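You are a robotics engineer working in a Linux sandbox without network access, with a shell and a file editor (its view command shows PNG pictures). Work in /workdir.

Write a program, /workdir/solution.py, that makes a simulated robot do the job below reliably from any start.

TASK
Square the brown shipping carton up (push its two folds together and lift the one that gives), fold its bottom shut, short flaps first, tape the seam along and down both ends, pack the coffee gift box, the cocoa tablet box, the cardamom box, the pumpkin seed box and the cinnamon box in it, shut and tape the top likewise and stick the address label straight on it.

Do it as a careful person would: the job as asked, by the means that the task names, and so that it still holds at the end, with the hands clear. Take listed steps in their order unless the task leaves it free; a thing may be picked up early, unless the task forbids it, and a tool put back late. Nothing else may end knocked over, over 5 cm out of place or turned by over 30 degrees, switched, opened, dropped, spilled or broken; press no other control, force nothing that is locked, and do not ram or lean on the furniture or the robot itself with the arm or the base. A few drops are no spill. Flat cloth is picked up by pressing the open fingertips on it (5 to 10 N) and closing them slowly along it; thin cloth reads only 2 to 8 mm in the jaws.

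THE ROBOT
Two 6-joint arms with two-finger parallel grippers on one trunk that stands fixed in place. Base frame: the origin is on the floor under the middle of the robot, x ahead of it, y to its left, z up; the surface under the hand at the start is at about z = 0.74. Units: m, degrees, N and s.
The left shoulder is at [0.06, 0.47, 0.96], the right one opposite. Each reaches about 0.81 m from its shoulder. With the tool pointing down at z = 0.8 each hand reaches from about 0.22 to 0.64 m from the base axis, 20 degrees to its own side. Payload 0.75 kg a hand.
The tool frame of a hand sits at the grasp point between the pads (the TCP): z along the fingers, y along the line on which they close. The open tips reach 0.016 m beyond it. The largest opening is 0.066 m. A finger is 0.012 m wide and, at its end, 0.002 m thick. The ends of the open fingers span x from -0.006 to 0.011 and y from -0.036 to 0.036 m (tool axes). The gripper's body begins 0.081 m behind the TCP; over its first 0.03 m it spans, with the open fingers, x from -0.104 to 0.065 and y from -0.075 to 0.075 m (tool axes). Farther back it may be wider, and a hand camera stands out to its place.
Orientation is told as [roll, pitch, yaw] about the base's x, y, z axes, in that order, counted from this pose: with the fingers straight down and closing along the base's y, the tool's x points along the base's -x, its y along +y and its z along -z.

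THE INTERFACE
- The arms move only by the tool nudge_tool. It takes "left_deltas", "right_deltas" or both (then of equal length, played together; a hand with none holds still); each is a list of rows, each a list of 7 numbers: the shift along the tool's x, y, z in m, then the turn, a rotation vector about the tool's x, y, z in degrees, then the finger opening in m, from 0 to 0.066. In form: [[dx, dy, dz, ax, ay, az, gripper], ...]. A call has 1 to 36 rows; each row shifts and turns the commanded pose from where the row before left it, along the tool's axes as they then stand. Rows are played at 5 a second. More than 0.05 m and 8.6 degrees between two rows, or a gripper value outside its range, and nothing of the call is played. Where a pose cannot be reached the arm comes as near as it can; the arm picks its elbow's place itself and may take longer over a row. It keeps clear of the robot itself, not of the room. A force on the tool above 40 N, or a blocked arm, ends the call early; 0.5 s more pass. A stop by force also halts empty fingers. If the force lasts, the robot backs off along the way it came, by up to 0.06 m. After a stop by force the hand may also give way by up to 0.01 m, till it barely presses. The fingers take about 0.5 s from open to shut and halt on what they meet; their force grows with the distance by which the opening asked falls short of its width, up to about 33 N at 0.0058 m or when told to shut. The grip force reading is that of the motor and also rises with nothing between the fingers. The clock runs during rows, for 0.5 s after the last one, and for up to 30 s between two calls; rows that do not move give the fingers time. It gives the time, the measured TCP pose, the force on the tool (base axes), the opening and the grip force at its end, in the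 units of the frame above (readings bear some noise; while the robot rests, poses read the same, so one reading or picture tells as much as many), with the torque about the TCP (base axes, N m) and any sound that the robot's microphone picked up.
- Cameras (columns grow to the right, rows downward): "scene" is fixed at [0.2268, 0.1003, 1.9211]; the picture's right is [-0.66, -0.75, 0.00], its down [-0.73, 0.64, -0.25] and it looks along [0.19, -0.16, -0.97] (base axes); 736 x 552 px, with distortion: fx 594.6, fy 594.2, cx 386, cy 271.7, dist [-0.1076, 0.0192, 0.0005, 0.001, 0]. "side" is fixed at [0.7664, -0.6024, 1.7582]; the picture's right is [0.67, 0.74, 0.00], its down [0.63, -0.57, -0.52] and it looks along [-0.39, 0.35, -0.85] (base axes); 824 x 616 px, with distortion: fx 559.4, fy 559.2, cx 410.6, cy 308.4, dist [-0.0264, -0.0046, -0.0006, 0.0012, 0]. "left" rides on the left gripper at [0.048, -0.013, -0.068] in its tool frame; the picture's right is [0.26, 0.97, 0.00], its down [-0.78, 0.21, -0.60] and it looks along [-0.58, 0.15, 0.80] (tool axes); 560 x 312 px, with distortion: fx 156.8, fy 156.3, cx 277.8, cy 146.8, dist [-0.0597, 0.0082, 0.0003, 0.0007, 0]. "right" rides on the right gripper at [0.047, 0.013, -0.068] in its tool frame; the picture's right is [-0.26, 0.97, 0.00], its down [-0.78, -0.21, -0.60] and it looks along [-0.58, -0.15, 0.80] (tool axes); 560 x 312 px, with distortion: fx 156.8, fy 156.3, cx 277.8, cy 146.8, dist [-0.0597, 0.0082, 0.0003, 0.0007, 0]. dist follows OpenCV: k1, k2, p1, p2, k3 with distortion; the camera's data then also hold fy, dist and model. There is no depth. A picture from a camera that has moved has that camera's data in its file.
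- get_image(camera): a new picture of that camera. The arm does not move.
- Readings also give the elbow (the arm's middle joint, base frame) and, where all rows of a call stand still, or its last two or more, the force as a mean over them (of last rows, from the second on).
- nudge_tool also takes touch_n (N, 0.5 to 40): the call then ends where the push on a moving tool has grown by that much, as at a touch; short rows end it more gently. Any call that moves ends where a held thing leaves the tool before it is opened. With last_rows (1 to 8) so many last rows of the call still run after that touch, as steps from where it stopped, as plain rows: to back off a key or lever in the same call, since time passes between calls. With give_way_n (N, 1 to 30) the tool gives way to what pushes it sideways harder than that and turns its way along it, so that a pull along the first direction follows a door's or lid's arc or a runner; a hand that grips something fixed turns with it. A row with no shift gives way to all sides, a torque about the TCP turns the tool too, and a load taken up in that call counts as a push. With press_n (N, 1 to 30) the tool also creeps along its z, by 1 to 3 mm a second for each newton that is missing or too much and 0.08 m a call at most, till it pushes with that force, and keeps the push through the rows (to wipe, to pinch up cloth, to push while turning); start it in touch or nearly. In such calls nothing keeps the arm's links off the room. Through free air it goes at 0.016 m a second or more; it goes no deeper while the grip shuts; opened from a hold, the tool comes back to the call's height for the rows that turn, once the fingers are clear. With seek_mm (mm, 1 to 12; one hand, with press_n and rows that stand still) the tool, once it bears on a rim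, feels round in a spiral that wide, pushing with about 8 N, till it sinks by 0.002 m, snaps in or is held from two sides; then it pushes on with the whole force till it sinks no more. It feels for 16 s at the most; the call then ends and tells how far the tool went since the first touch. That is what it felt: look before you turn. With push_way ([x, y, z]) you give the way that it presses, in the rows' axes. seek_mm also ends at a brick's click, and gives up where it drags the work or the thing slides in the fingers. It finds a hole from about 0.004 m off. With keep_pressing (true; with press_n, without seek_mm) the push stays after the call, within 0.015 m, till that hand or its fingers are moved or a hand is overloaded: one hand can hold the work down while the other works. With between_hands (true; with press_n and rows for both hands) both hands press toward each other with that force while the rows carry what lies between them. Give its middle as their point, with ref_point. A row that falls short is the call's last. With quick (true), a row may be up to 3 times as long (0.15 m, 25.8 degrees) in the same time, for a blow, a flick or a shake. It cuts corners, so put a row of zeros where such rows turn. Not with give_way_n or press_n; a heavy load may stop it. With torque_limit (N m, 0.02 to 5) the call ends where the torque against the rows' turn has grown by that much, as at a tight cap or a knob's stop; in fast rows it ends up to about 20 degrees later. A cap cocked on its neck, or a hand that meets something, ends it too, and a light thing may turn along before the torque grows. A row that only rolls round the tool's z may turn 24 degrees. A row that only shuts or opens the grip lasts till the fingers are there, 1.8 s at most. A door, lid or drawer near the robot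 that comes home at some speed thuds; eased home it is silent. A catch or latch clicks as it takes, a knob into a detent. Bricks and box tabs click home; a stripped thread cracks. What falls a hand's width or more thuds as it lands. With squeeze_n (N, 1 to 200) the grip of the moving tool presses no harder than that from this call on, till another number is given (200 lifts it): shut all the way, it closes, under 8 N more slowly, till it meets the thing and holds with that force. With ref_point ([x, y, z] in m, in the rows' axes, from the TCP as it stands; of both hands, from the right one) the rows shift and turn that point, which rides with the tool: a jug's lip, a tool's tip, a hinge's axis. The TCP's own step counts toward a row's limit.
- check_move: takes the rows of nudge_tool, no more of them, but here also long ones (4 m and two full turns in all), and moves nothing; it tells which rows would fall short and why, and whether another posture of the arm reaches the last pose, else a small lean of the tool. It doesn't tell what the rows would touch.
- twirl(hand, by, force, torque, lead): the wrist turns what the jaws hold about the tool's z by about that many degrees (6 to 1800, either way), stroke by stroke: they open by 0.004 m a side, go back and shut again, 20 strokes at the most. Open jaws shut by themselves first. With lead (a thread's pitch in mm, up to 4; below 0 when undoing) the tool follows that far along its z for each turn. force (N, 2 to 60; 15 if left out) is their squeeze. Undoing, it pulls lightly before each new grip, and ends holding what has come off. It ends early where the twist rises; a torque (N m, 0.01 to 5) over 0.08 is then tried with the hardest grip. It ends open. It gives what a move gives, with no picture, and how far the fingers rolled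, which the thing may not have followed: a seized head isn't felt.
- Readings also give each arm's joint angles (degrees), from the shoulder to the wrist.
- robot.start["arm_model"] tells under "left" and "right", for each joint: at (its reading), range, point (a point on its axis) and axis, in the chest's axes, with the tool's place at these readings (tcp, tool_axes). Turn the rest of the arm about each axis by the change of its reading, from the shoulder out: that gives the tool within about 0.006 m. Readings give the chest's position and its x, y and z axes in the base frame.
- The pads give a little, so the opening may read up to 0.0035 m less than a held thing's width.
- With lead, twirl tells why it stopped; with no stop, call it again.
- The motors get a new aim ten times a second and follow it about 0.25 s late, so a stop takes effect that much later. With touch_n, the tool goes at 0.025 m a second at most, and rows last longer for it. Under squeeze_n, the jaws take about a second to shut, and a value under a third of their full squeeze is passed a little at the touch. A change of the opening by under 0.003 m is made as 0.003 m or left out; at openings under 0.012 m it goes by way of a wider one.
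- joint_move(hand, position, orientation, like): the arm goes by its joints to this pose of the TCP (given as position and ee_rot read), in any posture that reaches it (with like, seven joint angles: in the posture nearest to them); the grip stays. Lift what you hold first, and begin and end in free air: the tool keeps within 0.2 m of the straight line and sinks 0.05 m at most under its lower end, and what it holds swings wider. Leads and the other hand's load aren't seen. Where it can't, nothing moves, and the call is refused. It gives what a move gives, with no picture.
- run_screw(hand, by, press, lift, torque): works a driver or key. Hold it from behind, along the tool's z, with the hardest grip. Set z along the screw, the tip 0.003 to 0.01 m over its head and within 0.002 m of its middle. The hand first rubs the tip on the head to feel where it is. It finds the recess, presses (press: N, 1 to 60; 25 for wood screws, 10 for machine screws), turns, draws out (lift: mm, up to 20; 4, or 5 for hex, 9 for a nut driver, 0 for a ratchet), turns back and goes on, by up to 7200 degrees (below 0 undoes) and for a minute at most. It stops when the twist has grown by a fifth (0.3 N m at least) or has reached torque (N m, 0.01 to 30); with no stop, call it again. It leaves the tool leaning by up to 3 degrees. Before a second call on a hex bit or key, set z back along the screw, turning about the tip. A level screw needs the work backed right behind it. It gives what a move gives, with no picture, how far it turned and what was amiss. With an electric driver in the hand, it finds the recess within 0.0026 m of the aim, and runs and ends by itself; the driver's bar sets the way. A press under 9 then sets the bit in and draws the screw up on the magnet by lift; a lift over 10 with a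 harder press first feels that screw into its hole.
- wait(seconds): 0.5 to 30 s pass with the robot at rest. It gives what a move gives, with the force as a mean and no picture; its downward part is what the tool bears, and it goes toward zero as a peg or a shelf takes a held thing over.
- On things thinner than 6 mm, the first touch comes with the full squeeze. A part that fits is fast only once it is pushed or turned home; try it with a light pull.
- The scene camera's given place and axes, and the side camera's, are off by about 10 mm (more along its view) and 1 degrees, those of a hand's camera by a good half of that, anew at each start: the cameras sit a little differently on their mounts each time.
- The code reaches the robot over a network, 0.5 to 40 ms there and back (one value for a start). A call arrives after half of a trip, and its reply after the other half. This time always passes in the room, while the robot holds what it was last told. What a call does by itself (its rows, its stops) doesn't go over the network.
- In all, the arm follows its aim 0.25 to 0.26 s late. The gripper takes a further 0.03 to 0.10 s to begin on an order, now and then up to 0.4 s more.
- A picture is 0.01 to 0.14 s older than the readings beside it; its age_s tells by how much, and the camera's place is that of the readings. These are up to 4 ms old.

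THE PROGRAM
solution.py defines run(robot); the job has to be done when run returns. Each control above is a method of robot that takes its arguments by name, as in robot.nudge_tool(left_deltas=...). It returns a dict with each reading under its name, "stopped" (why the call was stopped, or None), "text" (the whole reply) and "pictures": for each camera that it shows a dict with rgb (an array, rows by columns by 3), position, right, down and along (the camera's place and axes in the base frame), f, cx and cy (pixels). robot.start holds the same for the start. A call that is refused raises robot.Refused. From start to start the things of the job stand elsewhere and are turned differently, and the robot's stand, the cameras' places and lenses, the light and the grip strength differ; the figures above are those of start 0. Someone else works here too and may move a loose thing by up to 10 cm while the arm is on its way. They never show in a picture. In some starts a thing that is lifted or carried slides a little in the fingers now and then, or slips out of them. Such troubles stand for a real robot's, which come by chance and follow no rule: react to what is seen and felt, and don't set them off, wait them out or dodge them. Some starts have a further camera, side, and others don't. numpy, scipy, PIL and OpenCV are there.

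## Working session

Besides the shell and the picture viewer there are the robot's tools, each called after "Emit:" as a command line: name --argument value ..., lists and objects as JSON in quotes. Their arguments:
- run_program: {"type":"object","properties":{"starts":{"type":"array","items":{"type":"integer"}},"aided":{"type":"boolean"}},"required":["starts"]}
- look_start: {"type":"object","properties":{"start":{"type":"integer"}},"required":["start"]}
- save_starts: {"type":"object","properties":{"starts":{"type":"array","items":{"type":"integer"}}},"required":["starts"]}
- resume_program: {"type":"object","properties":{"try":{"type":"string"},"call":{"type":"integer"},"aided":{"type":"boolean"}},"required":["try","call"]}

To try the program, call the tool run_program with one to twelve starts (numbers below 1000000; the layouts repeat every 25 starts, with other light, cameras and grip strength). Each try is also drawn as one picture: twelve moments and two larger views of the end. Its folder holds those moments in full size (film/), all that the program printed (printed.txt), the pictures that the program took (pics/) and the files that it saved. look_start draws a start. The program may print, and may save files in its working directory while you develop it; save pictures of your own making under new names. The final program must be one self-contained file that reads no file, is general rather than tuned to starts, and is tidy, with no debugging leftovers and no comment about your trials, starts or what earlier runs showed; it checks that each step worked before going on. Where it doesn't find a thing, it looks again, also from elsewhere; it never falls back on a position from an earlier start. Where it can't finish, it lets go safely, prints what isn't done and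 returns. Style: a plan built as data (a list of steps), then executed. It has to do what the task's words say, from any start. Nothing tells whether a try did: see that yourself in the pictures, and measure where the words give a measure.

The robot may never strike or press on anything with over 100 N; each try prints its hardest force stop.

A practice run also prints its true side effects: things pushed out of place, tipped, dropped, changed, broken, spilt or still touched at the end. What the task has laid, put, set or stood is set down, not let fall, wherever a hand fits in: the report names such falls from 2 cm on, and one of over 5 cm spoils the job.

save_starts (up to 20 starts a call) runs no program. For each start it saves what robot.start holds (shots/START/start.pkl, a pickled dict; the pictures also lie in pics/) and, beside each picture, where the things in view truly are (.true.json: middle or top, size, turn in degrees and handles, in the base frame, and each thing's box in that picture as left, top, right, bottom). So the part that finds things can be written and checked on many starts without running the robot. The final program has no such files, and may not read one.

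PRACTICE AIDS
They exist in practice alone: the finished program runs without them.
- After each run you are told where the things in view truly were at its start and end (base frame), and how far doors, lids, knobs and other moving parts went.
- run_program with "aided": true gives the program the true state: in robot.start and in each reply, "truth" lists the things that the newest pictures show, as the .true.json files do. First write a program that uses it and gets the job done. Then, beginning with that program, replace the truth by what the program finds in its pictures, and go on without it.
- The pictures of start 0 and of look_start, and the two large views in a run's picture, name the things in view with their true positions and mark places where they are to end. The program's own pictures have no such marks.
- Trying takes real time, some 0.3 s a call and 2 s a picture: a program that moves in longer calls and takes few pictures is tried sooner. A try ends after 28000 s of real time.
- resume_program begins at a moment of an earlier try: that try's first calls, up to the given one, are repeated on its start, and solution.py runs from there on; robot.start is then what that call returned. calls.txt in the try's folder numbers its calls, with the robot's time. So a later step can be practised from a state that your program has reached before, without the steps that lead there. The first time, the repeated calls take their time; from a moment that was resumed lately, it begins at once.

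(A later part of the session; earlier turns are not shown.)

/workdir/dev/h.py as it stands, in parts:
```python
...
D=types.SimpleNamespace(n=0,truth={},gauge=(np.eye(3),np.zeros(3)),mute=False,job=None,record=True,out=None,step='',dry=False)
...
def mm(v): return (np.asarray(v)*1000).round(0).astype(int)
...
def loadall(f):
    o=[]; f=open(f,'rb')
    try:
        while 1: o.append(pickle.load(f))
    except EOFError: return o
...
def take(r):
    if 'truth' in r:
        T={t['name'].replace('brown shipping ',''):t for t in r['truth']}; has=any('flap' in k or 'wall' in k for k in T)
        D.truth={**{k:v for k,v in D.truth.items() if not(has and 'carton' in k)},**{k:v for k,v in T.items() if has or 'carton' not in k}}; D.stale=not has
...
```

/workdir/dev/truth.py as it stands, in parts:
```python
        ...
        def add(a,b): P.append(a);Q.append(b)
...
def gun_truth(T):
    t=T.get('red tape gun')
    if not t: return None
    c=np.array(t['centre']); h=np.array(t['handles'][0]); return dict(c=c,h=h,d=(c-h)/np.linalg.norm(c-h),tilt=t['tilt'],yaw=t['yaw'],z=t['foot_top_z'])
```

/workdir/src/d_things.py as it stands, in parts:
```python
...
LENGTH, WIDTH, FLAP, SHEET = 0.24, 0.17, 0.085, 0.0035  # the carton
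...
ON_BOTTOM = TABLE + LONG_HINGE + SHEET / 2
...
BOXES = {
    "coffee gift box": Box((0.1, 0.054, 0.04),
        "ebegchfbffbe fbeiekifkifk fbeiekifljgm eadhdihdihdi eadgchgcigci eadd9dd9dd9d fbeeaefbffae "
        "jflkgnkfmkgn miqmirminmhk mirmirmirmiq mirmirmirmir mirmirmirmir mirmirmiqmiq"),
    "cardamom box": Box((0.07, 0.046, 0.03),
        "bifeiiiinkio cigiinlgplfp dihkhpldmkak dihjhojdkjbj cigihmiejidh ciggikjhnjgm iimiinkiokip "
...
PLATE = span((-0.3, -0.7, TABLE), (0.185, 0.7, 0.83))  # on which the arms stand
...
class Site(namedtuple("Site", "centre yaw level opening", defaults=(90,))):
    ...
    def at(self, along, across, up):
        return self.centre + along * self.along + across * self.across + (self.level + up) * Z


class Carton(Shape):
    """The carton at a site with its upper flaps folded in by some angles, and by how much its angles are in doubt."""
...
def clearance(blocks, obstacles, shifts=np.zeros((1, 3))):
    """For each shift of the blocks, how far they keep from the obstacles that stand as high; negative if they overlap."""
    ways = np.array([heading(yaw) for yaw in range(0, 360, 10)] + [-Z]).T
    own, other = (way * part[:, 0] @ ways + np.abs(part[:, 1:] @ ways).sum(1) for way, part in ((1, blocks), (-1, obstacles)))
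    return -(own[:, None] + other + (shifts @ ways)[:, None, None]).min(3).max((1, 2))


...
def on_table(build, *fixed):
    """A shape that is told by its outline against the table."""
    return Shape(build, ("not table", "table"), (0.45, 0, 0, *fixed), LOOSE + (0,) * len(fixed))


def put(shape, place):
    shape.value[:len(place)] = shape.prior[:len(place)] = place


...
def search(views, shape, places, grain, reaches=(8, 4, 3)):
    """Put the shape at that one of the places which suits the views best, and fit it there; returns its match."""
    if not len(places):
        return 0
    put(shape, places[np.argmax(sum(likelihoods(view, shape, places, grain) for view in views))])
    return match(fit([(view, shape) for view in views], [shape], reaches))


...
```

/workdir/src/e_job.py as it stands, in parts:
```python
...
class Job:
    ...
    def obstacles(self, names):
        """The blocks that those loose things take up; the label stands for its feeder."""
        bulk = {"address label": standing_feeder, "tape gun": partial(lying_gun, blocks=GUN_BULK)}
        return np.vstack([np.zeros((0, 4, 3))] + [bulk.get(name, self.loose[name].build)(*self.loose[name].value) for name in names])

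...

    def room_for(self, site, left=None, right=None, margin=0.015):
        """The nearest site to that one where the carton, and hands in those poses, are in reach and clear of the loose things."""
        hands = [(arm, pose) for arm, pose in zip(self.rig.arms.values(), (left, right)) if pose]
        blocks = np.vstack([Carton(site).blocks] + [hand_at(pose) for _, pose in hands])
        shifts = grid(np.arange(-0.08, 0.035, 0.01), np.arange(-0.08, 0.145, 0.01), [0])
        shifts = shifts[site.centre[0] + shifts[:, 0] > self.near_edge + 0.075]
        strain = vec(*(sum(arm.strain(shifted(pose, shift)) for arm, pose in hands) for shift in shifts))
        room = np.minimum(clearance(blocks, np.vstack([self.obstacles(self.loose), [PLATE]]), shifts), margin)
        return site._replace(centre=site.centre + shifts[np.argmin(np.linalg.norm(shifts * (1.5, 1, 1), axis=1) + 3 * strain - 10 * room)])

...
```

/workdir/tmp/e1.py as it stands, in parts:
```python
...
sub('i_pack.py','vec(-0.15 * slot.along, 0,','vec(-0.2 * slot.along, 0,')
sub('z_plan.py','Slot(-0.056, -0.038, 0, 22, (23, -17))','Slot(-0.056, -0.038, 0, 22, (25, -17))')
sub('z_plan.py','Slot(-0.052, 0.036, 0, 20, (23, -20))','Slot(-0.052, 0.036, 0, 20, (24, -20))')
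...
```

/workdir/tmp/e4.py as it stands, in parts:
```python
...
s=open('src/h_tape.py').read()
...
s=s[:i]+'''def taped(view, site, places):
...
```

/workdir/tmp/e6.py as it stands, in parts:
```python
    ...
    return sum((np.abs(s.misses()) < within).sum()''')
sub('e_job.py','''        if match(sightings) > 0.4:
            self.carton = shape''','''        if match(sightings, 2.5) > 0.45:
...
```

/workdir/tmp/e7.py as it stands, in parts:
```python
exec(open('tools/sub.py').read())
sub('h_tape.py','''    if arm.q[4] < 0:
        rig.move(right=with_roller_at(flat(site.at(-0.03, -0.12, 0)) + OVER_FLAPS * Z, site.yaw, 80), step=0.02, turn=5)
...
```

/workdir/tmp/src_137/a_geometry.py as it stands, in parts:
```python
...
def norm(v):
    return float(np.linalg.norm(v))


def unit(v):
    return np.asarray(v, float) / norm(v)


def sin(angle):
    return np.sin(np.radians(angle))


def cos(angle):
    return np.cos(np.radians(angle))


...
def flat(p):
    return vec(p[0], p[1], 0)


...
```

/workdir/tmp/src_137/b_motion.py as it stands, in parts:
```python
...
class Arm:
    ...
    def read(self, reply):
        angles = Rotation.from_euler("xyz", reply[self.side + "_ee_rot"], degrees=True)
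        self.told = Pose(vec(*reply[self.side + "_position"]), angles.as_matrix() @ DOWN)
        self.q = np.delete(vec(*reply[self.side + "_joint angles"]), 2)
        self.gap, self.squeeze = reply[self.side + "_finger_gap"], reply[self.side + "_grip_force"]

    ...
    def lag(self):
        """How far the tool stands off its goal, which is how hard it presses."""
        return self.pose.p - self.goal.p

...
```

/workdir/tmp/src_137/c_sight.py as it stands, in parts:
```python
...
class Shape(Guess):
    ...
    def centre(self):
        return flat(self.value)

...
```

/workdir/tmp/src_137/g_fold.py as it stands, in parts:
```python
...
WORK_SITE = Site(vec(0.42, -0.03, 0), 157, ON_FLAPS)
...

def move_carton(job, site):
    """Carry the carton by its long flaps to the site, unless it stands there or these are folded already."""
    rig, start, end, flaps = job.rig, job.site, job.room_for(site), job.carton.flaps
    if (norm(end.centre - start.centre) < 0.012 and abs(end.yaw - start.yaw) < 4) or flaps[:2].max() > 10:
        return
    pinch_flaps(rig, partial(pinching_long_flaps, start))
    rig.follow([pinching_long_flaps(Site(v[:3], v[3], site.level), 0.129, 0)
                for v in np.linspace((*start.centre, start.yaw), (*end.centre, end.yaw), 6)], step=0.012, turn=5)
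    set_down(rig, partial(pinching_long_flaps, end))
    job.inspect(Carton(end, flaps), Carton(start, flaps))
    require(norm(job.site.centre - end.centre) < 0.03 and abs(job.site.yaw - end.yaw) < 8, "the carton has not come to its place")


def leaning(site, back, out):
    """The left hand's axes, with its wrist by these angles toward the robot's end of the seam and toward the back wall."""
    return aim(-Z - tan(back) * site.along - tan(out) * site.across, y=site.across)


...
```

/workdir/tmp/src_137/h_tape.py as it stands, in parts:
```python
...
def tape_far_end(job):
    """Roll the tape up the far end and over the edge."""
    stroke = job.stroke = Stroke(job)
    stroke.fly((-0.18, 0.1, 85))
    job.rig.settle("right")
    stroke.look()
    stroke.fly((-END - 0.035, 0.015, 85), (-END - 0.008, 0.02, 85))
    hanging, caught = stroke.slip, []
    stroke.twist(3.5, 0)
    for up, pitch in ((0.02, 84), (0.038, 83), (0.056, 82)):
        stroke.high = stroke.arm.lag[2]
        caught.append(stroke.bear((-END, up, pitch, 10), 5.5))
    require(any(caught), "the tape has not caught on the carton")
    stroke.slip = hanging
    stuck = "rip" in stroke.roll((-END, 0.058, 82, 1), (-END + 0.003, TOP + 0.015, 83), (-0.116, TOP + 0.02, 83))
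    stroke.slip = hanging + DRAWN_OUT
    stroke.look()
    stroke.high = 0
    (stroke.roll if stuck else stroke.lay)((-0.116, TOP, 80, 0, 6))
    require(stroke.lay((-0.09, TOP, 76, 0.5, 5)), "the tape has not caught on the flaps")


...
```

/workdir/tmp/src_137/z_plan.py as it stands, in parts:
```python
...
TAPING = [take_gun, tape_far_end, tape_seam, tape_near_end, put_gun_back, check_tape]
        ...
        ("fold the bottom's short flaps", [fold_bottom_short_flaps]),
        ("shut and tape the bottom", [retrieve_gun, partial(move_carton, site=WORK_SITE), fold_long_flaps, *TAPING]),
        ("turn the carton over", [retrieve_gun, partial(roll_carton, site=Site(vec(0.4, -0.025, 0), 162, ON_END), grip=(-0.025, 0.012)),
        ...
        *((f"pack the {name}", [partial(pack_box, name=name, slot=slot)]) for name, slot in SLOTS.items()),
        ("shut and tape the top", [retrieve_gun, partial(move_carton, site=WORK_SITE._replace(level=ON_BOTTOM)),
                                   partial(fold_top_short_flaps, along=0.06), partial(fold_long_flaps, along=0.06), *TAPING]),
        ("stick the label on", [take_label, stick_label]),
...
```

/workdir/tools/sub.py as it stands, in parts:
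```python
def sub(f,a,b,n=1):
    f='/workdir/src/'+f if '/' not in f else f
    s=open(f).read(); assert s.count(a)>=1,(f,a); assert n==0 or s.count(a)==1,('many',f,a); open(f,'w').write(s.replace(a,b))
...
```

Emit:
run_program --starts '[70011,6011,70016]' --aided true

```text
start 70011: the program ran to its end; ended at 407 s after 180 calls; force stops 1, the hardest at 40 N; side effects: none; picture: runs/141_start70011/film.png
truly, at the start (base frame, m): coffee gift box middle [0.41, 0.563, 0.76], turned 61.0 degrees; brown shipping carton inside top [0.303, 0.176, 0.828], turned -88.0 degrees; cocoa tablet box middle [0.394, 0.373, 0.758], turned -125.0 degrees; cardamom box middle [0.296, 0.504, 0.755], turned -51.0 degrees; pumpkin seed box middle [0.347, -0.315, 0.756], turned 26.0 degrees; cinnamon box middle [0.487, -0.362, 0.754], turned -65.0 degrees; address label middle [0.62, 0.387, 0.815], turned -88.0 degrees; brown shipping carton back bottom flap middle [0.26, 0.004, 0.752], turned to 0.0 degrees (shut 90.0, open 0.0); brown shipping carton right bottom flap middle [0.266, -0.031, 0.745], turned to -0.0 degrees (shut 90.0, open 0.0); brown shipping carton back wall middle [0.354, 0.008, 0.752], turned to 178.0 degrees (shut 90.0, open 0.0); brown shipping carton right wall middle [0.355, -0.028, 0.745], turned to 2.0 degrees (shut 90.0, open 0.0); brown shipping carton back top flap middle [0.448, 0.011, 0.752], turned to 0.0 degrees (shut 90.0, open 0.0); brown shipping carton right top flap middle [0.445, -0.024, 0.745], turned to -0.0 degrees (shut 90.0, open 0.0); brown shipping carton front bottom flap middle [0.254, 0.174, 0.742], turned to 0.0 degrees (shut 90.0, open 0.0); brown shipping carton left bottom flap middle [0.256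, 0.209, 0.749], turned to 0.0 degrees (shut 90.0, open 0.0); brown shipping carton left wall middle [0.346, 0.212, 0.749], turned to 2.0 degrees (shut 90.0, open 0.0)
truly, at the end (base frame, m): brown shipping carton middle [0.367, -0.049, 0.876], turned -23.0 degrees; coffee gift box middle [0.41, 0.563, 0.76], turned 61.0 degrees; brown shipping carton inside top [0.401, 0.031, 0.921], turned -23.0 degrees; cocoa tablet box middle [0.394, 0.373, 0.758], turned -125.0 degrees; cardamom box middle [0.296, 0.504, 0.755], turned -51.0 degrees; pumpkin seed box middle [0.347, -0.315, 0.756], turned 26.0 degrees; cinnamon box middle [0.487, -0.362, 0.754], turned -65.0 degrees; address label middle [0.62, 0.387, 0.815], turned -88.0 degrees
truly, parts that move: brown shipping carton back bottom flap turns from 90 (shut) to 0 (open) degrees: 0 at the start, -7.6 to 90.3 on the way, 53.4 at the end; brown shipping carton right bottom flap turns from 90 (shut) to 0 (open) degrees: -0 at the start, -4.7 to 172 on the way, 92 at the end; brown shipping carton back wall turns from 90 (shut) to 0 (open) degrees: 178 at the start, 45 to 178 on the way, 90.9 at the end; brown shipping carton right wall turns from 90 (shut) to 0 (open) degrees: 2 at the start, 2 to 135 on the way, 89.1 at the end; brown shipping carton back top flap turns from 90 (shut) to 0 (open) degrees: 0 at the start, -0.4 to 0.4 on the way, -0.4 at the end; brown shipping carton right top flap turns from 90 (shut) to 0 (open) degrees: -0 at the start, -0 to 1.1 on the way, 0.8 at the end; brown shipping carton front bottom flap turns from 90 (shut) to 0 (open) degrees: 0 at the start, -4.1 to 90.3 on the way, 53.4 at the end; brown shipping carton left bottom flap turns from 90 (shut) to 0 (open) degrees: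 0 at the start, -0.9 to 172 on the way, 92.4 at the end
Trouble: the tape has not caught on the carton

start 6011: the program ran to its end; ended at 424 s after 192 calls; force stops 1, the hardest at 40 N; side effects: none; picture: runs/141_start6011/film.png
truly, at the start (base frame, m): coffee gift box middle [0.41, 0.563, 0.76], turned 61.0 degrees; brown shipping carton inside top [0.303, 0.176, 0.828], turned -88.0 degrees; cocoa tablet box middle [0.394, 0.373, 0.758], turned -125.0 degrees; cardamom box middle [0.296, 0.504, 0.755], turned -51.0 degrees; pumpkin seed box middle [0.347, -0.315, 0.756], turned 26.0 degrees; cinnamon box middle [0.487, -0.362, 0.754], turned -65.0 degrees; address label middle [0.62, 0.387, 0.815], turned -88.0 degrees; brown shipping carton left wall middle [0.346, 0.212, 0.749], turned to 2.0 degrees (shut 90.0, open 0.0); brown shipping carton back bottom flap middle [0.26, 0.004, 0.752], turned to 0.0 degrees (shut 90.0, open 0.0); brown shipping carton left top flap middle [0.436, 0.216, 0.749], turned to 0.0 degrees (shut 90.0, open 0.0); brown shipping carton back wall middle [0.354, 0.008, 0.752], turned to 178.0 degrees (shut 90.0, open 0.0); brown shipping carton left bottom flap middle [0.256, 0.209, 0.749], turned to 0.0 degrees (shut 90.0, open 0.0); brown shipping carton front top flap middle [0.441, 0.181, 0.742], turned to 0.0 degrees (shut 90.0, open 0.0); brown shipping carton front bottom flap middle [0.254, 0.174, 0.742], turned to 0.0 degrees (shut 90.0, open 0.0); brown shipping carton back top flap middle [0.448, 0.011, 0.752], turned to 0.0 degrees (shut 90.0, open 0.0); label feeder middle [0.646, 0.388, 0.777], turned -88.0 degrees
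truly, at the end (base frame, m): brown shipping carton middle [0.302, -0.017, 0.876], turned -20.0 degrees; coffee gift box middle [0.41, 0.563, 0.76], turned 61.0 degrees; brown shipping carton inside top [0.331, 0.064, 0.921], turned -20.0 degrees; cocoa tablet box middle [0.394, 0.373, 0.758], turned -125.0 degrees; cardamom box middle [0.296, 0.504, 0.755], turned -51.0 degrees; pumpkin seed box middle [0.347, -0.315, 0.756], turned 26.0 degrees; cinnamon box middle [0.487, -0.362, 0.754], turned -65.0 degrees; address label middle [0.62, 0.387, 0.815], turned -88.0 degrees
truly, parts that move: brown shipping carton left wall turns from 90 (shut) to 0 (open) degrees: 2 at the start, 2 to 135 on the way, 87.7 at the end; brown shipping carton back bottom flap turns from 90 (shut) to 0 (open) degrees: 0 at the start, -5.9 to 90.3 on the way, 53.4 at the end; brown shipping carton left top flap turns from 90 (shut) to 0 (open) degrees: 0 at the start, -1.2 to 0 on the way, -1.1 at the end; brown shipping carton back wall turns from 90 (shut) to 0 (open) degrees: 178 at the start, 45 to 178 on the way, 92.3 at the end; brown shipping carton left bottom flap turns from 90 (shut) to 0 (open) degrees: 0 at the start, -1.6 to 172 on the way, 91.6 at the end; brown shipping carton front top flap turns from 90 (shut) to 0 (open) degrees: 0 at the start, -0.3 to 4.5 on the way, 0.2 at the end; brown shipping carton front bottom flap turns from 90 (shut) to 0 (open) degrees: 0 at the start, -3 to 90.3 on the way, 53.2 at the end; brown shipping carton back top flap turns from 90 (shut) to 0 (open) degrees: 0 at the start, -0.2 to 0.6 on the way, 0.6 at the end
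Trouble: the tape has not caught on the flaps

start 70016: the program ran to its end; ended at 346 s after 159 calls; force stops 1, the hardest at 40 N; side effects: enc carton back bottom is still touched; enc gun is still touched; picture: runs/141_start70016/film.png
truly, at the start (base frame, m): coffee gift box middle [0.381, 0.206, 0.76], turned -5.0 degrees; brown shipping carton inside top [0.331, -0.012, 0.828], turned -74.0 degrees; cocoa tablet box middle [0.325, 0.39, 0.758], turned -107.0 degrees; cardamom box middle [0.499, 0.313, 0.755], turned -7.0 degrees; pumpkin seed box middle [0.536, -0.598, 0.756], turned -63.0 degrees; cinnamon box middle [0.38, -0.523, 0.754], turned -90.0 degrees; address label middle [0.625, 0.279, 0.815], turned -125.0 degrees; brown shipping carton left wall middle [0.364, 0.034, 0.749], turned to 2.0 degrees (shut 90.0, open 0.0); brown shipping carton left bottom flap middle [0.277, 0.009, 0.749], turned to 0.0 degrees (shut 90.0, open 0.0); brown shipping carton left top flap middle [0.45, 0.059, 0.749], turned to 0.0 degrees (shut 90.0, open 0.0); brown shipping carton back bottom flap middle [0.331, -0.189, 0.752], turned to 0.0 degrees (shut 90.0, open 0.0); brown shipping carton back wall middle [0.421, -0.163, 0.752], turned to 178.0 degrees (shut 90.0, open 0.0); brown shipping carton front bottom flap middle [0.283, -0.025, 0.742], turned to 0.0 degrees (shut 90.0, open 0.0); brown shipping carton front top flap middle [0.464, 0.027, 0.742], turned to 0.0 degrees (shut 90.0, open 0.0); brown shipping carton right bottom flap middle [0.344, -0.221, 0.745], turned to -0.0 degrees (shut 90.0, open 0.0); brown shipping carton right wall middle [0.431, -0.196, 0.745], turned to 2.0 degrees (shut 90.0, open 0.0)
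truly, at the end (base frame, m): brown shipping carton middle [0.405, -0.11, 0.876], turned -24.0 degrees; coffee gift box middle [0.377, 0.225, 0.76], turned -4.0 degrees; brown shipping carton inside top [0.44, -0.031, 0.921], turned -24.0 degrees; cocoa tablet box middle [0.325, 0.39, 0.758], turned -107.0 degrees; cardamom box middle [0.499, 0.313, 0.755], turned -7.0 degrees; pumpkin seed box middle [0.536, -0.598, 0.756], turned -63.0 degrees; cinnamon box middle [0.38, -0.523, 0.754], turned -90.0 degrees; address label middle [0.625, 0.279, 0.815], turned -125.0 degrees; brown shipping carton back bottom flap middle [0.452, 0.012, 0.927], turned to 90.3 degrees (shut 90.0, open 0.0); brown shipping carton back wall middle [0.469, 0.051, 0.876], turned to 88.0 degrees (shut 90.0, open 0.0); red tape gun middle [0.265, 0.039, 1.064], turned -21.0 degrees; brown shipping carton left bottom flap middle [0.365, 0.003, 0.921], turned to 92.2 degrees (shut 90.0, open 0.0); brown shipping carton front bottom flap middle [0.422, -0.071, 0.927], turned to 90.3 degrees (shut 90.0, open 0.0); brown shipping carton right bottom flap middle [0.509, -0.062, 0.922], turned to 92.2 degrees (shut 90.0, open 0.0); brown shipping carton left wall middle [0.325, 0.019, 0.876], turned to 92.0 degrees (shut 90.0, open 0.0); brown shipping carton back top flap middle [0.469, 0.051, 0.783], turned to 0.0 degrees (shut 90.0, open 0.0)
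truly, parts that move: brown shipping carton left wall turns from 90 (shut) to 0 (open) degrees: 2 at the start, 2 to 135 on the way, 92 at the end; brown shipping carton left bottom flap turns from 90 (shut) to 0 (open) degrees: 0 at the start, -0.5 to 172 on the way, 92.2 at the end; brown shipping carton left top flap turns from 90 (shut) to 0 (open) degrees: 0 at the start, -1.3 to 0 on the way, -1.2 at the end; brown shipping carton back bottom flap turns from 90 (shut) to 0 (open) degrees: 0 at the start, -5.4 to 90.3 on the way, 90.3 at the end; brown shipping carton back wall turns from 90 (shut) to 0 (open) degrees: 178 at the start, 45 to 178 on the way, 88 at the end; brown shipping carton front bottom flap turns from 90 (shut) to 0 (open) degrees: 0 at the start, -1.5 to 90.4 on the way, 90.3 at the end; brown shipping carton front top flap turns from 90 (shut) to 0 (open) degrees: 0 at the start, 0 to 3.4 on the way, 2.7 at the end; brown shipping carton right bottom flap turns from 90 (shut) to 0 (open) degrees: -0 at the start, -0.3 to 172 on the way, 92.2 at the end
```

```bash
cd /workdir && cp tmp/solution_139.py solution.py; for r in runs/141_*; do echo == $r; grep STOP $r/log.txt; sed -n '/MARK.*tape_far_end/,/MARK.*\(tape_seam\|let_go\)/p' $r/log.txt | cut -c1-150 | head -24; done
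```

```text
== runs/141_start6011
STOP 151 stopped in row 7 (right hand): the force on the tool passed its limit at 40 N (the reading
MARK 145 tape_far_end
  seen 148 [429  18] [157  92  90  90  90  90] err [-2  2] yaw -0.1 th -0.0 match 0.96
measured [177  27  -6] ['0.44', '0.67'] 149 roller in hand [179  24  -8] turn [ 0.6  3.3 -0.3] gap 0.0218 lag [ 0  1 -1] [ 26  36  54 -95 -42  88]
STOP 151 stopped in row 7 (right hand): the force on the tool passed its limit at 40 N (the reading
 151 want [-139   20] 84 true [-140   -7  -28] al 88 ax [2 3] lag [0 0 0] slid [-3 -1] 0.1 fl 90 90 rips 0
 152 want [-139   20] 84 true [-139    2   57] al 95 ax [ 3 -3] lag [-6 -3  7] slid [44  5] 1.9 fl 88 86 rips 2
 153 want [-139   38] 83 true [-140    4   52] al 93 ax [ 3 -4] lag [-5 -4 22] slid [44  5] 1.9 fl 88 86 rips 0
 154 want [-139   38] 83 true [-138    4   53] al 96 ax [ 3 -4] lag [-4 -3 19] slid [53  6] 2.1 fl 88 86 rips 0
 155 want [-139   38] 83 true [-140    2   53] al 98 ax [ 3 -4] lag [-3 -3 18] slid [61  7] 2.2 fl 88 85 rips 0
 156 want [-139   38] 83 true [-140    0   55] al 101 ax [ 3 -3] lag [-4 -3 15] slid [70  7] 2.2 fl 87 85 rips 0
 157 want [-139   38] 83 true [-138   -2   58] al 103 ax [ 3 -3] lag [-5 -3 14] slid [74  8] 2.2 fl 87 85 rips 0
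 158 want [-139   38] 83 true [-134   -2   63] al 106 ax [ 3 -3] lag [-5 -3 15] slid [77  9] 2.3 fl 87 84 rips 0
 159 want [-139   56] 82 true [-131   -2   71] al 108 ax [ 3 -3] lag [-6 -2  8] slid [81  9] 2.3 fl 87 84 rips 0
 160 want [-139   56] 82 true [-116   -1   79] al 112 ax [ 3 -2] lag [-1  0  9] slid [82 10] 2.3 fl 87 84 rips 0
 161 want [-139   56] 82 true [-109    1   83] al 114 ax [ 3 -3] lag [-1  1  9] slid [82 10] 2.3 fl 87 84 rips 0
 162 want [-139   56] 82 true [-105    0   87] al 116 ax [ 3 -3] lag [-1  1  9] slid [82 10] 2.3 fl 87 83 rips 0
 163 want [-139   56] 82 true [-98   1  92] al 119 ax [ 3 -3] lag [-1  1  8] slid [82 10] 2.4 fl 87 83 rips 0
 164 want [-139   56] 82 true [-92   2  98] al 122 ax [ 3 -3] lag [-2  1  7] slid [82 10] 2.4 fl 87 83 rips 0
SND 165 snap
 165 want [-116   90] 83 true [-205   -7   78] al 83 ax [ 2 -3] lag [-1  0  5] slid [82 10] 2.4 fl 86 82 rips 0
  seen 166 [383  47] [159  92  90  90  90  90] err [27 -9] yaw -0.1 th 4.1 match 0.41
measured [183  23  -3] ['0.44', '0.61'] 167 roller in hand [180  24  -3] turn [ 0.3  1.6 -0.4] gap 0.0218 lag [1 0 5] [ 32  27  78 -66 -42  55]
 168 want [-116   70] 80 true [-146    0   67] al 81 ax [ 0 -2] lag [-1  0  6] slid [29 -1] 0.1 fl 86 82 rips 0
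 169 want [-116   70] 80 true [-145    2   66] al 80 ax [-1 -3] lag [1 0 9] slid [29 -1] 0.1 fl 86 82 rips 0
== runs/141_start70011
STOP 149 stopped in row 5 (right hand): the force on the tool passed its limit at 40 N (the reading
MARK 142 tape_far_end
  seen 146 [436  13] [157  91  90  90  90  90] err [-1  0] yaw -0.9 th -0.8 match 0.85
measured [177  27  14] ['0.37', '0.71'] 147 roller in hand [179  24  13] turn [-0.6 -3.5  0.1] gap 0.0218 lag [ 1  1 -7] [ 26  37  54 -93 -40  87]
STOP 149 stopped in row 5 (right hand): the force on the tool passed its limit at 40 N (the reading
 149 want [-139   20] 84 true [-142  -12  -29] al 89 ax [3 4] lag [1 0 1] slid [-1  0] 0.9 fl 89 89 rips 0
 150 want [-139   20] 84 true [-128    2   73] al 96 ax [ 2 -1] lag [-4 -4  7] slid [41  2] 0.3 fl 88 87 rips 0
 151 want [-139   20] 84 true [-116    3   76] al 99 ax [ 2 -1] lag [-2 -3  7] slid [41  2] 0.3 fl 88 86 rips 0
 152 want [-139   20] 84 true [-107    3   82] al 101 ax [ 1 -1] lag [ 0 -2  8] slid [41  2] 0.3 fl 87 86 rips 0
 153 want [-139   20] 84 true [-99   4  85] al 104 ax [ 2 -1] lag [ 0 -2  7] slid [41  2] 0.3 fl 87 86 rips 0
 154 want [-139   20] 84 true [-95   4  87] al 105 ax [ 2 -2] lag [ 0 -2  7] slid [41  2] 0.3 fl 87 86 rips 0
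 155 want [-139   38] 83 true [-88   5  75] al 107 ax [ 2 -2] lag [ 1 -4 23] slid [41  2] 0.3 fl 87 85 rips 0
 156 want [-139   38] 83 true [-80   6  78] al 109 ax [ 2 -2] lag [ 1 -4 21] slid [41  2] 0.3 fl 87 85 rips 0
 157 want [-139   38] 83 true [-72   6  83] al 112 ax [ 2 -3] lag [ 2 -4 20] slid [41  2] 0.3 fl 87 85 rips 0
 158 want [-139   38] 83 true [-67   6  87] al 114 ax [ 2 -2] lag [ 2 -3 20] slid [41  2] 0.3 fl 86 85 rips 0
 159 want [-139   38] 83 true [-60   5  91] al 117 ax [ 2 -2] lag [ 2 -3 18] slid [41  2] 0.3 fl 86 85 rips 0
 160 want [-139   38] 83 true [-54   6  95] al 119 ax [ 2 -2] lag [ 2 -3 18] slid [41  2] 0.3 fl 86 85 rips 0
 161 want [-139   56] 82 true [-48   4 100] al 121 ax [ 2 -1] lag [ 0 -3  9] slid [41  2] 0.3 fl 86 84 rips 0
 162 want [-139   56] 82 true [-41   5 106] al 124 ax [ 2 -1] lag [ 0 -3  8] slid [41  2] 0.3 fl 86 84 rips 0
 163 want [-139   56] 82 true [-37   5 112] al 126 ax [ 2 -1] lag [ 0 -2  8] slid [41  2] 0.3 fl 86 84 rips 0
TROUBLE 163 tape_far_end the tape has not caught on the carton
at 163  th=89 c [399  31 876] yaw=157.3 tilt=0 roll=0 bb=86 fb=84 lb=92 rb=92 lag [ 4 -9 37] [-1 -2  8]
PRINT Trouble: the tape has not caught on the carton
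MARK 163 let_go
== runs/141_start70016
STOP 40 stopped in row 7 (left hand): the force on the tool passed its limit at 40 N (the readings
MARK 135 tape_far_end
  seen 139 [426 -34] [156  92  90  90  90  90] err [0 0] yaw -0.1 th -0.1 match 0.90
measured [178  31   5] ['0.38', '0.70'] 140 roller in hand [178  31   6] turn [ 0.   0.1 -0.2] gap 0.0217 lag [-1  2 -2] [ 22  31  62 -94 -47  89]
 142 want [-139   20] 84 true [-139    3   15] al 81 ax [ 0 -1] lag [-12  -2 -13] slid [0 0] 0.1 fl 90 90 rips 1
 143 want [-139   38] 83 true [-139    3   30] al 80 ax [1 0] lag [-12  -2 -15] slid [0 0] 0.1 fl 90 90 rips 1
 144 want [-139   56] 82 true [-140    3   49] al 79 ax [1 0] lag [-12  -2 -15] slid [0 0] 0.1 fl 90 90 rips 1
 145 want [-116   90] 83 true [-116    6   87] al 84 ax [-1 -1] lag [ -3   4 -12] slid [0 0] 0.1 fl 90 90 rips 0
  seen 146 [426 -34] [156  93  90  90  90  90] err [-1  0] yaw -0.0 th 0.5 match 0.83
measured [187  26   9] ['0.36', '0.59'] 147 roller in hand [184  31  11] turn [-0.3 -1.6  0. ] gap 0.0217 lag [  4   2 -12] [ 28  21  81 -79 -43  71]
 148 want [-116   70] 80 true [-111    1   71] al 81 ax [ 0 -3] lag [-1  0 10] slid [-1  1] -0.0 fl 90 90 rips 1
 149 want [-90  70] 76 true [-84   0  71] al 77 ax [ 0 -3] lag [-1 -1  8] slid [-1  1] -0.0 fl 90 90 rips 2
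done 1s 149  th=92 c [427 -33 876] yaw=156.3 tilt=0 roll=0 bb=90 fb=90 lb=92 rb=92 lag [ 1 -7 32] [ 0 -1  8]
MARK 149 tape_seam
```

```bash
cd /workdir && cat > tmp/a6.py <<'E'
exec(open('/workdir/dev/h.py').read())
for run,ns,side in (('141_start70011',range(144,151),'right'),('141_start6011',range(150,153),'right'),('141_start70016',range(38,43),'left')):
    print(run)
    for n,k,r in loadall('runs/%s/replies.pkl'%run):
        if n in ns and k=='nudge_tool':
            take(r); g=gun_truth(D.truth)
            print(n,'%.1f'%r['time_s'],mm(r[side+'_position']),np.round(r[side+'_ee_rot']),'F',r[side+'_contact_force'],'q',np.round(r[side+'_joint angles']),'gun',g and (mm(g['h']),g['d'].round(2)))
            if r['stopped']: print('   ',r['stopped'][:420])
E
python tmp/a6.py; sed -n 1,12p runs/141_start70016/log.txt | cut -c1-150 | tail -5;  grep -n -B3 -A4 "STOP 40" runs/141_start70016/log.txt | cut -c1-150; grep -n "JOINT_MIN\b.*=\|JOINT_MAX.*=" src/b_motion.py src/a_geometry.py | head -3
```

```text
141_start70011
144 331.0 [ 614  -56 1153] [-60. -84. 126.] F [-15.7, -6.9, -7.0] q [ 26.  37.   0.  53. -94. -41.  88.] gun (array([ 619,  -61, 1207]), array([ 0.25, -0.07, -0.97]))
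145 331.9 [ 616  -57 1147] [-57. -85. 123.] F [15.3, 7.4, -1.4] q [ 26.  37.   0.  54. -93. -40.  87.] gun (array([ 622,  -62, 1200]), array([ 0.24, -0.08, -0.97]))
148 335.3 [ 585  -48 1034] [-22. -84.  89.] F [25.4, 12.5, -14.1] q [ 28.  37.   0.  75. -73. -40.  61.] gun (array([ 594,  -50, 1084]), array([ 0.18, -0.13, -0.98]))
149 336.8 [ 584  -48 1026] [ -7. -82.  73.] F [-1.6, -0.8, -3.3] q [ 28.  37.   0.  75. -74. -39.  63.] gun (array([ 595,  -49, 1077]), array([ 0.16, -0.15, -0.98]))
    stopped in row 5 (right hand): the force on the tool passed its limit at 40 N (the readings are from after the stop); the commanded pose is now the measured one
150 342.3 [ 552  -37 1122] [ 69. -83.  -3.] F [4.4, 0.5, -9.2] q [ 31.  28.   0.  76. -76. -37.  78.] gun (array([ 567,  -45, 1174]), array([ 0.08, -0.01, -1.  ]))
141_start6011
150 335.9 [ 575  -41 1043] [-111.  -87.  180.] F [21.4, 10.4, -12.9] q [ 29.  38.   0.  76. -63. -46.  52.] gun (array([ 583,  -44, 1094]), array([ 0.19, -0.12, -0.98]))
151 337.7 [ 574  -41 1028] [-14. -89.  81.] F [-6.2, -4.1, -2.1] q [ 29.  38.   0.  78. -63. -44.  53.] gun (array([ 583,  -43, 1078]), array([ 0.17, -0.14, -0.98]))
    stopped in row 7 (right hand): the force on the tool passed its limit at 40 N (the readings are from after the stop); the commanded pose is now the measured one
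152 342.5 [ 547  -31 1109] [124. -83. -56.] F [16.5, 6.4, -5.8] q [ 32.  30.   0.  79. -61. -42.  62.] gun (array([ 560,  -41, 1159]), array([ 0.11,  0.01, -0.99]))
141_start70016
38 97.0 [324 110 759] [  4. -17. -78.] F [-8.0, 25.1, -0.3] q [ 52.  31.   0. 111.  10.  22. -34.] gun (array([ 384, -377,  769]), array([1.  , 0.04, 0.  ]))
39 102.6 [324 109 759] [  4. -17. -78.] F [-5.1, 13.3, 9.3] q [ 52.  31.   0. 111.  11.  21. -35.] gun (array([ 384, -377,  769]), array([1.  , 0.04, 0.  ]))
40 104.5 [329 106 759] [  3. -17. -77.] F [0.4, -2.3, 0.7] q [ 52.  32.   0. 110.  12.  22. -36.] gun (array([ 384, -377,  769]), array([1.  , 0.04, 0.  ]))
    stopped in row 7 (left hand): the force on the tool passed its limit at 40 N (the readings are from after the stop); the commanded pose is now the measured one
41 108.5 [364 136 765] [  4. -17. -78.] F [-3.8, 3.1, 3.2] q [ 45.  31.   0. 110.  14.  23. -44.] gun (array([ 384, -377,  769]), array([1.  , 0.04, 0.  ]))
42 110.5 [352 177 906] [  4. -17. -77.] F [-0.4, -0.7, -7.1] q [ 42.   8.   0. 113.   9.  43. -40.] gun (array([ 384, -377,  769]), array([1.  , 0.04, 0.  ]))
  confirm 4 coco scene 0.13
  gauge [-10  -4] -0.12 edge 0.256 tape [5 1] 0.7 addr [-2 -1] 0.1 coff [-1  0] 1.3 card [-1 -1] -0.2 pump [-2  4] 3.2 cinn [-1  3] 0.6 coco [ 0 -1] -
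   left [ 0.1 -0.3  0.1  1.8  2.6  2.3] [3 0 1] [0.2 0.4] [ 3  1 -7]
   right [-0.6 -0.5  0.7  1.7  2.  -4.8] [-2 -5 -7] [ 0.4 -0.1] [-3  1  8]
done 14s 31 STALE th=2 o [364  -3 742] yaw=16.0 tilt=0 roll=90 lag [-2 -2  3] [-2  0  0]
15-MARK 31 open_carton
16-push 38 | [318 110 741] lag [ -2  20 -13] F [-8 25  0] | [ 429 -289  738] lag [ 10 -25  -4] F [  9 -20   8]
17-lift 39 | [319 109 741] lag [ -1  14 -11] F [-5 13  9] | [ 426 -278  803] lag [  8 -21  -4] F [  3 -17  -2]
18:STOP 40 stopped in row 7 (left hand): the force on the tool passed its limit at 40 N (the readings
19-wide 40 | [323 106 741] lag [0 0 0] F [ 0 -2  1] | [ 428 -270  835] lag [-1  0  0] F [4 0 2]
20-wide 40  th=32 o [370 -10 746] yaw=16.2 tilt=2 roll=90 lag [0 0 0] [-1  0  0]
21-  seen 48 [408   4] [15 17  0  0  0  0] err [0 0] yaw 0.0 th -0.1 match 0.89 0.77 0.97
22-  seen 48 [408   4] [15 17  0  0  0  0] err [0 0] yaw 0.0 th -0.1 match 0.89 0.77 0.97
src/b_motion.py:6:JOINT_MIN = vec(-175, -104, 2, -175, -105, -175)
src/b_motion.py:7:JOINT_MAX = vec(175, 70, 178, 175, 126, 175)
```

```bash
cd /workdir && cat > tmp/a7.py <<'E'
import glob,re,numpy as np
rows=[]
for f in sorted(glob.glob('runs/1[1-4]*/log.txt')):
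    if int(f[5:8])<114: continue
    L=open(f).read()
    for k,m in enumerate(re.finditer(r'MARK \d+ tape_far_end\n((?:(?!MARK).*\n)*)',L)):
        b=m.group(1); s=re.search(r'seen \d+ \[ *(-?\d+) +(-?\d+)\] \[ *(\d+)',b); w=re.search(r'want \[-139 +20\] 84 true \[ *(-?\d+) +(-?\d+) +(-?\d+)\].*lag \[ *(-?\d+) +(-?\d+) +(-?\d+)\]',b)
        if not(s and w): continue
        x,y,yaw=map(int,s.groups()); p=np.array([x,y])-165*np.array([np.cos(np.radians(yaw)),np.sin(np.radians(yaw))])
        top='pack_box' in L[:m.start()]
        rows.append((np.linalg.norm(p-(60,-470)),top,x,y,int(w.group(3)),int(w.group(6)),'STOP' in b,f[5:-8]))
R=np.array([r[:7] for r in rows],float)
for top in (0,1):
    for lo in range(580,700,10):
        S=R[(R[:,1]==top)&(R[:,0]>=lo)&(R[:,0]<lo+10)]
        if len(S): print('top' if top else 'bot',lo,len(S),'true z',S[:,4].min(),np.median(S[:,4]),'lag z',S[:,5].min(),np.median(S[:,5]),'stops',S[:,6].sum(),'x',S[:,2].min())
E
python tmp/a7.py; grep -n "def strain" -A8 src/b_motion.py; sed -n 36,75p src/f_square.py
```

```text
bot 620 6 true z 14.0 15.0 lag z -10.0 -9.5 stops 0.0 x 416.0
bot 630 44 true z 12.0 15.0 lag z -15.0 -10.0 stops 0.0 x 410.0
bot 640 20 true z 12.0 14.5 lag z -15.0 -12.0 stops 0.0 x 422.0
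bot 650 1 true z 15.0 15.0 lag z -13.0 -13.0 stops 0.0 x 436.0
bot 660 3 true z 11.0 13.0 lag z -17.0 -17.0 stops 0.0 x 425.0
bot 670 3 true z -29.0 -28.0 lag z -16.0 0.0 stops 2.0 x 429.0
top 600 2 true z 14.0 15.0 lag z -6.0 -4.5 stops 0.0 x 413.0
top 610 18 true z 10.0 16.0 lag z -12.0 -8.5 stops 0.0 x 405.0
top 620 26 true z 14.0 16.0 lag z -14.0 -9.0 stops 0.0 x 405.0
top 630 14 true z 14.0 16.5 lag z -11.0 -9.0 stops 0.0 x 410.0
top 640 3 true z 13.0 13.0 lag z -14.0 -13.0 stops 0.0 x 406.0
top 650 1 true z 15.0 15.0 lag z -16.0 -16.0 stops 0.0 x 415.0
115:    def strain(self, pose):
116-        return max(self.reach(pose) - REACH, 0)
117-
118-    def eased(self, pose):
119-        """The pose, leaned about its fingertips as far toward the shoulder as it takes to reach it."""
120-        if self.reach(pose) <= REACH:
121-            return pose
122-        fingers, length = pose.R[:, 2], HAND + TIP
123-        tips = pose.p + TIP * fingers
    rig.settle()
    rig.move(*pressing(start, 0), step=0.003)
    rig.follow([pressing(beyond, -0.002), pressing(end, 0.03)], step=0.005)
    rig.back_off(0.12)
    job.inspect(Carton(end, wall_doubt=0))
    angles('slid to %s' % mm(end.centre))


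def open_carton(job):
    """Push the folds of the flat carton together and lift the right one, so that the creases give."""
    rig, (origin, yaw, level, opening) = job.rig, job.site
    if level != LYING or opening > AJAR:
        return
    axes, hand, ajar = rot_z(yaw), partial(at_flat, job.site), opening if opening > 5 else 0
    shift = np.clip(origin[1] + 0.06, 0.02, 0.15)  # lets both hands reach when the walls stand
    outward = max(0.335 - (origin + axes @ vec(-0.1, -0.076, 0))[0], 0)  # leaves room for a hand at the near flaps

    def at_folds(out, left_z, right_z, lean=5, angle=ajar):
        return (hand(1, LENGTH / 2 + out, left_z, lean),
                hand(-1, LENGTH / 2 + WIDTH * cos(angle) + out, right_z + WIDTH * sin(angle), lean))

    def opened(angle, x, slack=0):
        slid, share = shift * ramp(angle, 30, 90), ramp(angle, 35, 85)
        return (hand(1, LENGTH / 2 - 0.06 * share * cos(angle) + slack - slid, 0.06 * share * sin(angle), 15 + 23 * share, x),
                hand(-1, LENGTH / 2 + WIDTH * cos(angle) + 0.002 + slid, WIDTH * sin(angle) - 0.02 * share, 15 + 13 * share, x))

    def squeezed(angle, force):
        """Fingers at the table bear on it, or they would ride up over the folds."""
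        left, right = at_folds(0.001, 0, 0.001, 15, max(angle, ajar))
        push = force * unit(right.p - left.p)
        return rig.left.pushing(left, push - 2.5 * Z), rig.right.pushing(right, -push - (0 if angle else 1.5) * Z)

    rig.swing(PARKED, PARKED)
    rig.swing(*at_folds(-0.01, 0.12, 0.12))
    rig.move(*at_folds(-0.005, 0.03, 0.035))
    rig.settle()
    rig.follow([at_folds(0, 0.018, 0.022), at_folds(0.017, 0.015, 0.018), at_folds(0.017, -0.001, -0.002)], step=0.005)
    rig.move(*squeezed(0, 6), step=0.005)
    for force in (21, 27, 32):
        rig.move(*squeezed(0, force), step=0.005, rest=2)
```

```bash
cd /workdir && cp -r src tmp/src_139 && python - <<'E'
exec(open('tools/sub.py').read())
sub('e_job.py','''    def room_for(self, site, left=None, right=None, margin=0.015):
        """The nearest site to that one where the carton, and hands in those poses, are in reach and clear of the loose things."""
''','''    def room_for(self, site, left=None, right=None, margin=0.015, shunned=0 * X):
        """The nearest site to that one where the carton, and hands in those poses, are in reach and clear of the loose things.

        It lies hardly any farther in the shunned direction."""
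''')
sub('e_job.py','''        room = np.minimum(clearance(blocks, np.vstack([self.obstacles(self.loose), [PLATE]]), shifts), margin)
''','''        strain = strain + np.maximum(shifts @ shunned - 0.008, 0)
        room = np.minimum(clearance(blocks, np.vstack([self.obstacles(self.loose), [PLATE]]), shifts), margin)
''')
sub('g_fold.py','''def move_carton(job, site):
''','''def move_carton(job, site, shunned=0 * X):
''')
sub('g_fold.py','job.room_for(site), job.carton.flaps','job.room_for(site, shunned=shunned), job.carton.flaps')
sub('g_fold.py','''def leaning(site, back, out):''','''def bring_to_work_site(job):
    """Move the carton to where it is taped; farther from its shoulder the right arm could not lift the gun."""
    far_end = WORK_SITE.at(-LENGTH / 2, 0, 0)
    move_carton(job, WORK_SITE._replace(level=job.site.level), unit(flat(far_end - job.rig.right.shoulder)))


def leaning(site, back, out):''')
sub('z_plan.py','partial(move_carton, site=WORK_SITE), fold_long','bring_to_work_site, fold_long')
sub('z_plan.py','''[retrieve_gun, partial(move_carton, site=WORK_SITE._replace(level=ON_BOTTOM)),
                                   partial(fold_top_short_flaps, along=0.06), partial(fold_long_flaps, along=0.06), *TAPING]),''','''[retrieve_gun, bring_to_work_site, partial(fold_top_short_flaps, along=0.06),
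                                   partial(fold_long_flaps, along=0.06), *TAPING]),''')
sub('h_tape.py','''        stroke.high = stroke.arm.lag[2]
        caught''','''        stroke.high = max(stroke.arm.lag[2], -0.02)
        caught''')
E
cat > tmp/a8.py <<'E'
exec(open('/workdir/dev/h.py').read())
done=set()
for f in sorted(glob.glob('runs/1[2-4]*/marks.pkl'))[::-1]:
    k=int(f.split('start')[1].split('/')[0])%25
    if k in done: continue
    M=[m for m in loadall(f) if m[1]=='move_carton']
    if not M: continue
    done.add(k); o=[]
    for m in M[::2]:
        job=pickle.loads(m[3])[0]
        for nm in BOXES:
            if nm in job.loose: old=job.loose[nm].value[:3]; job.loose[nm]=on_table(lying_box,*BOXES[nm].size); put(job.loose[nm],old)
        W=WORK_SITE._replace(level=job.site.level); a=job.room_for(W); b=job.room_for(W,shunned=unit(flat(W.at(-.12,0,0)-job.rig.right.shoulder)))
        if norm(a.centre-b.centre)>1e-4 or norm(a.centre-W.centre)>.015: o+=[mm(a.centre[:2]),'->',mm(b.centre[:2]),'r',mm(norm(flat(b.at(-.165,0,0)-job.rig.right.shoulder))),'room',mm(clearance(Carton(b).blocks,job.obstacles(job.loose))[0]),'edge',mm(job.near_edge),'|']
    if o: print(k,*o)
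print(len(done))
E
python tmp/a8.py
```

```text
11 [420  20] -> [390  20] r 643 room 21 edge 212 |
23
```

```bash
cd /workdir && diff -r src tmp/src_139 | head -120; cmp solution.py tmp/solution_139.py && echo same
```

```text
diff -r src/e_job.py tmp/src_139/e_job.py
36,39c36,37
<     def room_for(self, site, left=None, right=None, margin=0.015, shunned=0 * X):
<         """The nearest site to that one where the carton, and hands in those poses, are in reach and clear of the loose things.
< 
<         It lies hardly any farther in the shunned direction."""
---
>     def room_for(self, site, left=None, right=None, margin=0.015):
>         """The nearest site to that one where the carton, and hands in those poses, are in reach and clear of the loose things."""
45d42
<         strain = strain + np.maximum(shifts @ shunned - 0.008, 0)
diff -r src/g_fold.py tmp/src_139/g_fold.py
69c69
< def move_carton(job, site, shunned=0 * X):
---
> def move_carton(job, site):
71c71
<     rig, start, end, flaps = job.rig, job.site, job.room_for(site, shunned=shunned), job.carton.flaps
---
>     rig, start, end, flaps = job.rig, job.site, job.room_for(site), job.carton.flaps
80,85d79
< 
< 
< def bring_to_work_site(job):
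<     """Move the carton to where it is taped; farther from its shoulder the right arm could not lift the gun."""
<     far_end = WORK_SITE.at(-LENGTH / 2, 0, 0)
<     move_carton(job, WORK_SITE._replace(level=job.site.level), unit(flat(far_end - job.rig.right.shoulder)))
diff -r src/h_tape.py tmp/src_139/h_tape.py
156c156
<         stroke.high = max(stroke.arm.lag[2], -0.02)
---
>         stroke.high = stroke.arm.lag[2]
diff -r src/z_plan.py tmp/src_139/z_plan.py
73c73
<         ("shut and tape the bottom", [retrieve_gun, bring_to_work_site, fold_long_flaps, *TAPING]),
---
>         ("shut and tape the bottom", [retrieve_gun, partial(move_carton, site=WORK_SITE), fold_long_flaps, *TAPING]),
78,79c78,79
<         ("shut and tape the top", [retrieve_gun, bring_to_work_site, partial(fold_top_short_flaps, along=0.06),
<                                    partial(fold_long_flaps, along=0.06), *TAPING]),
---
>         ("shut and tape the top", [retrieve_gun, partial(move_carton, site=WORK_SITE._replace(level=ON_BOTTOM)),
>                                    partial(fold_top_short_flaps, along=0.06), partial(fold_long_flaps, along=0.06), *TAPING]),
same
```

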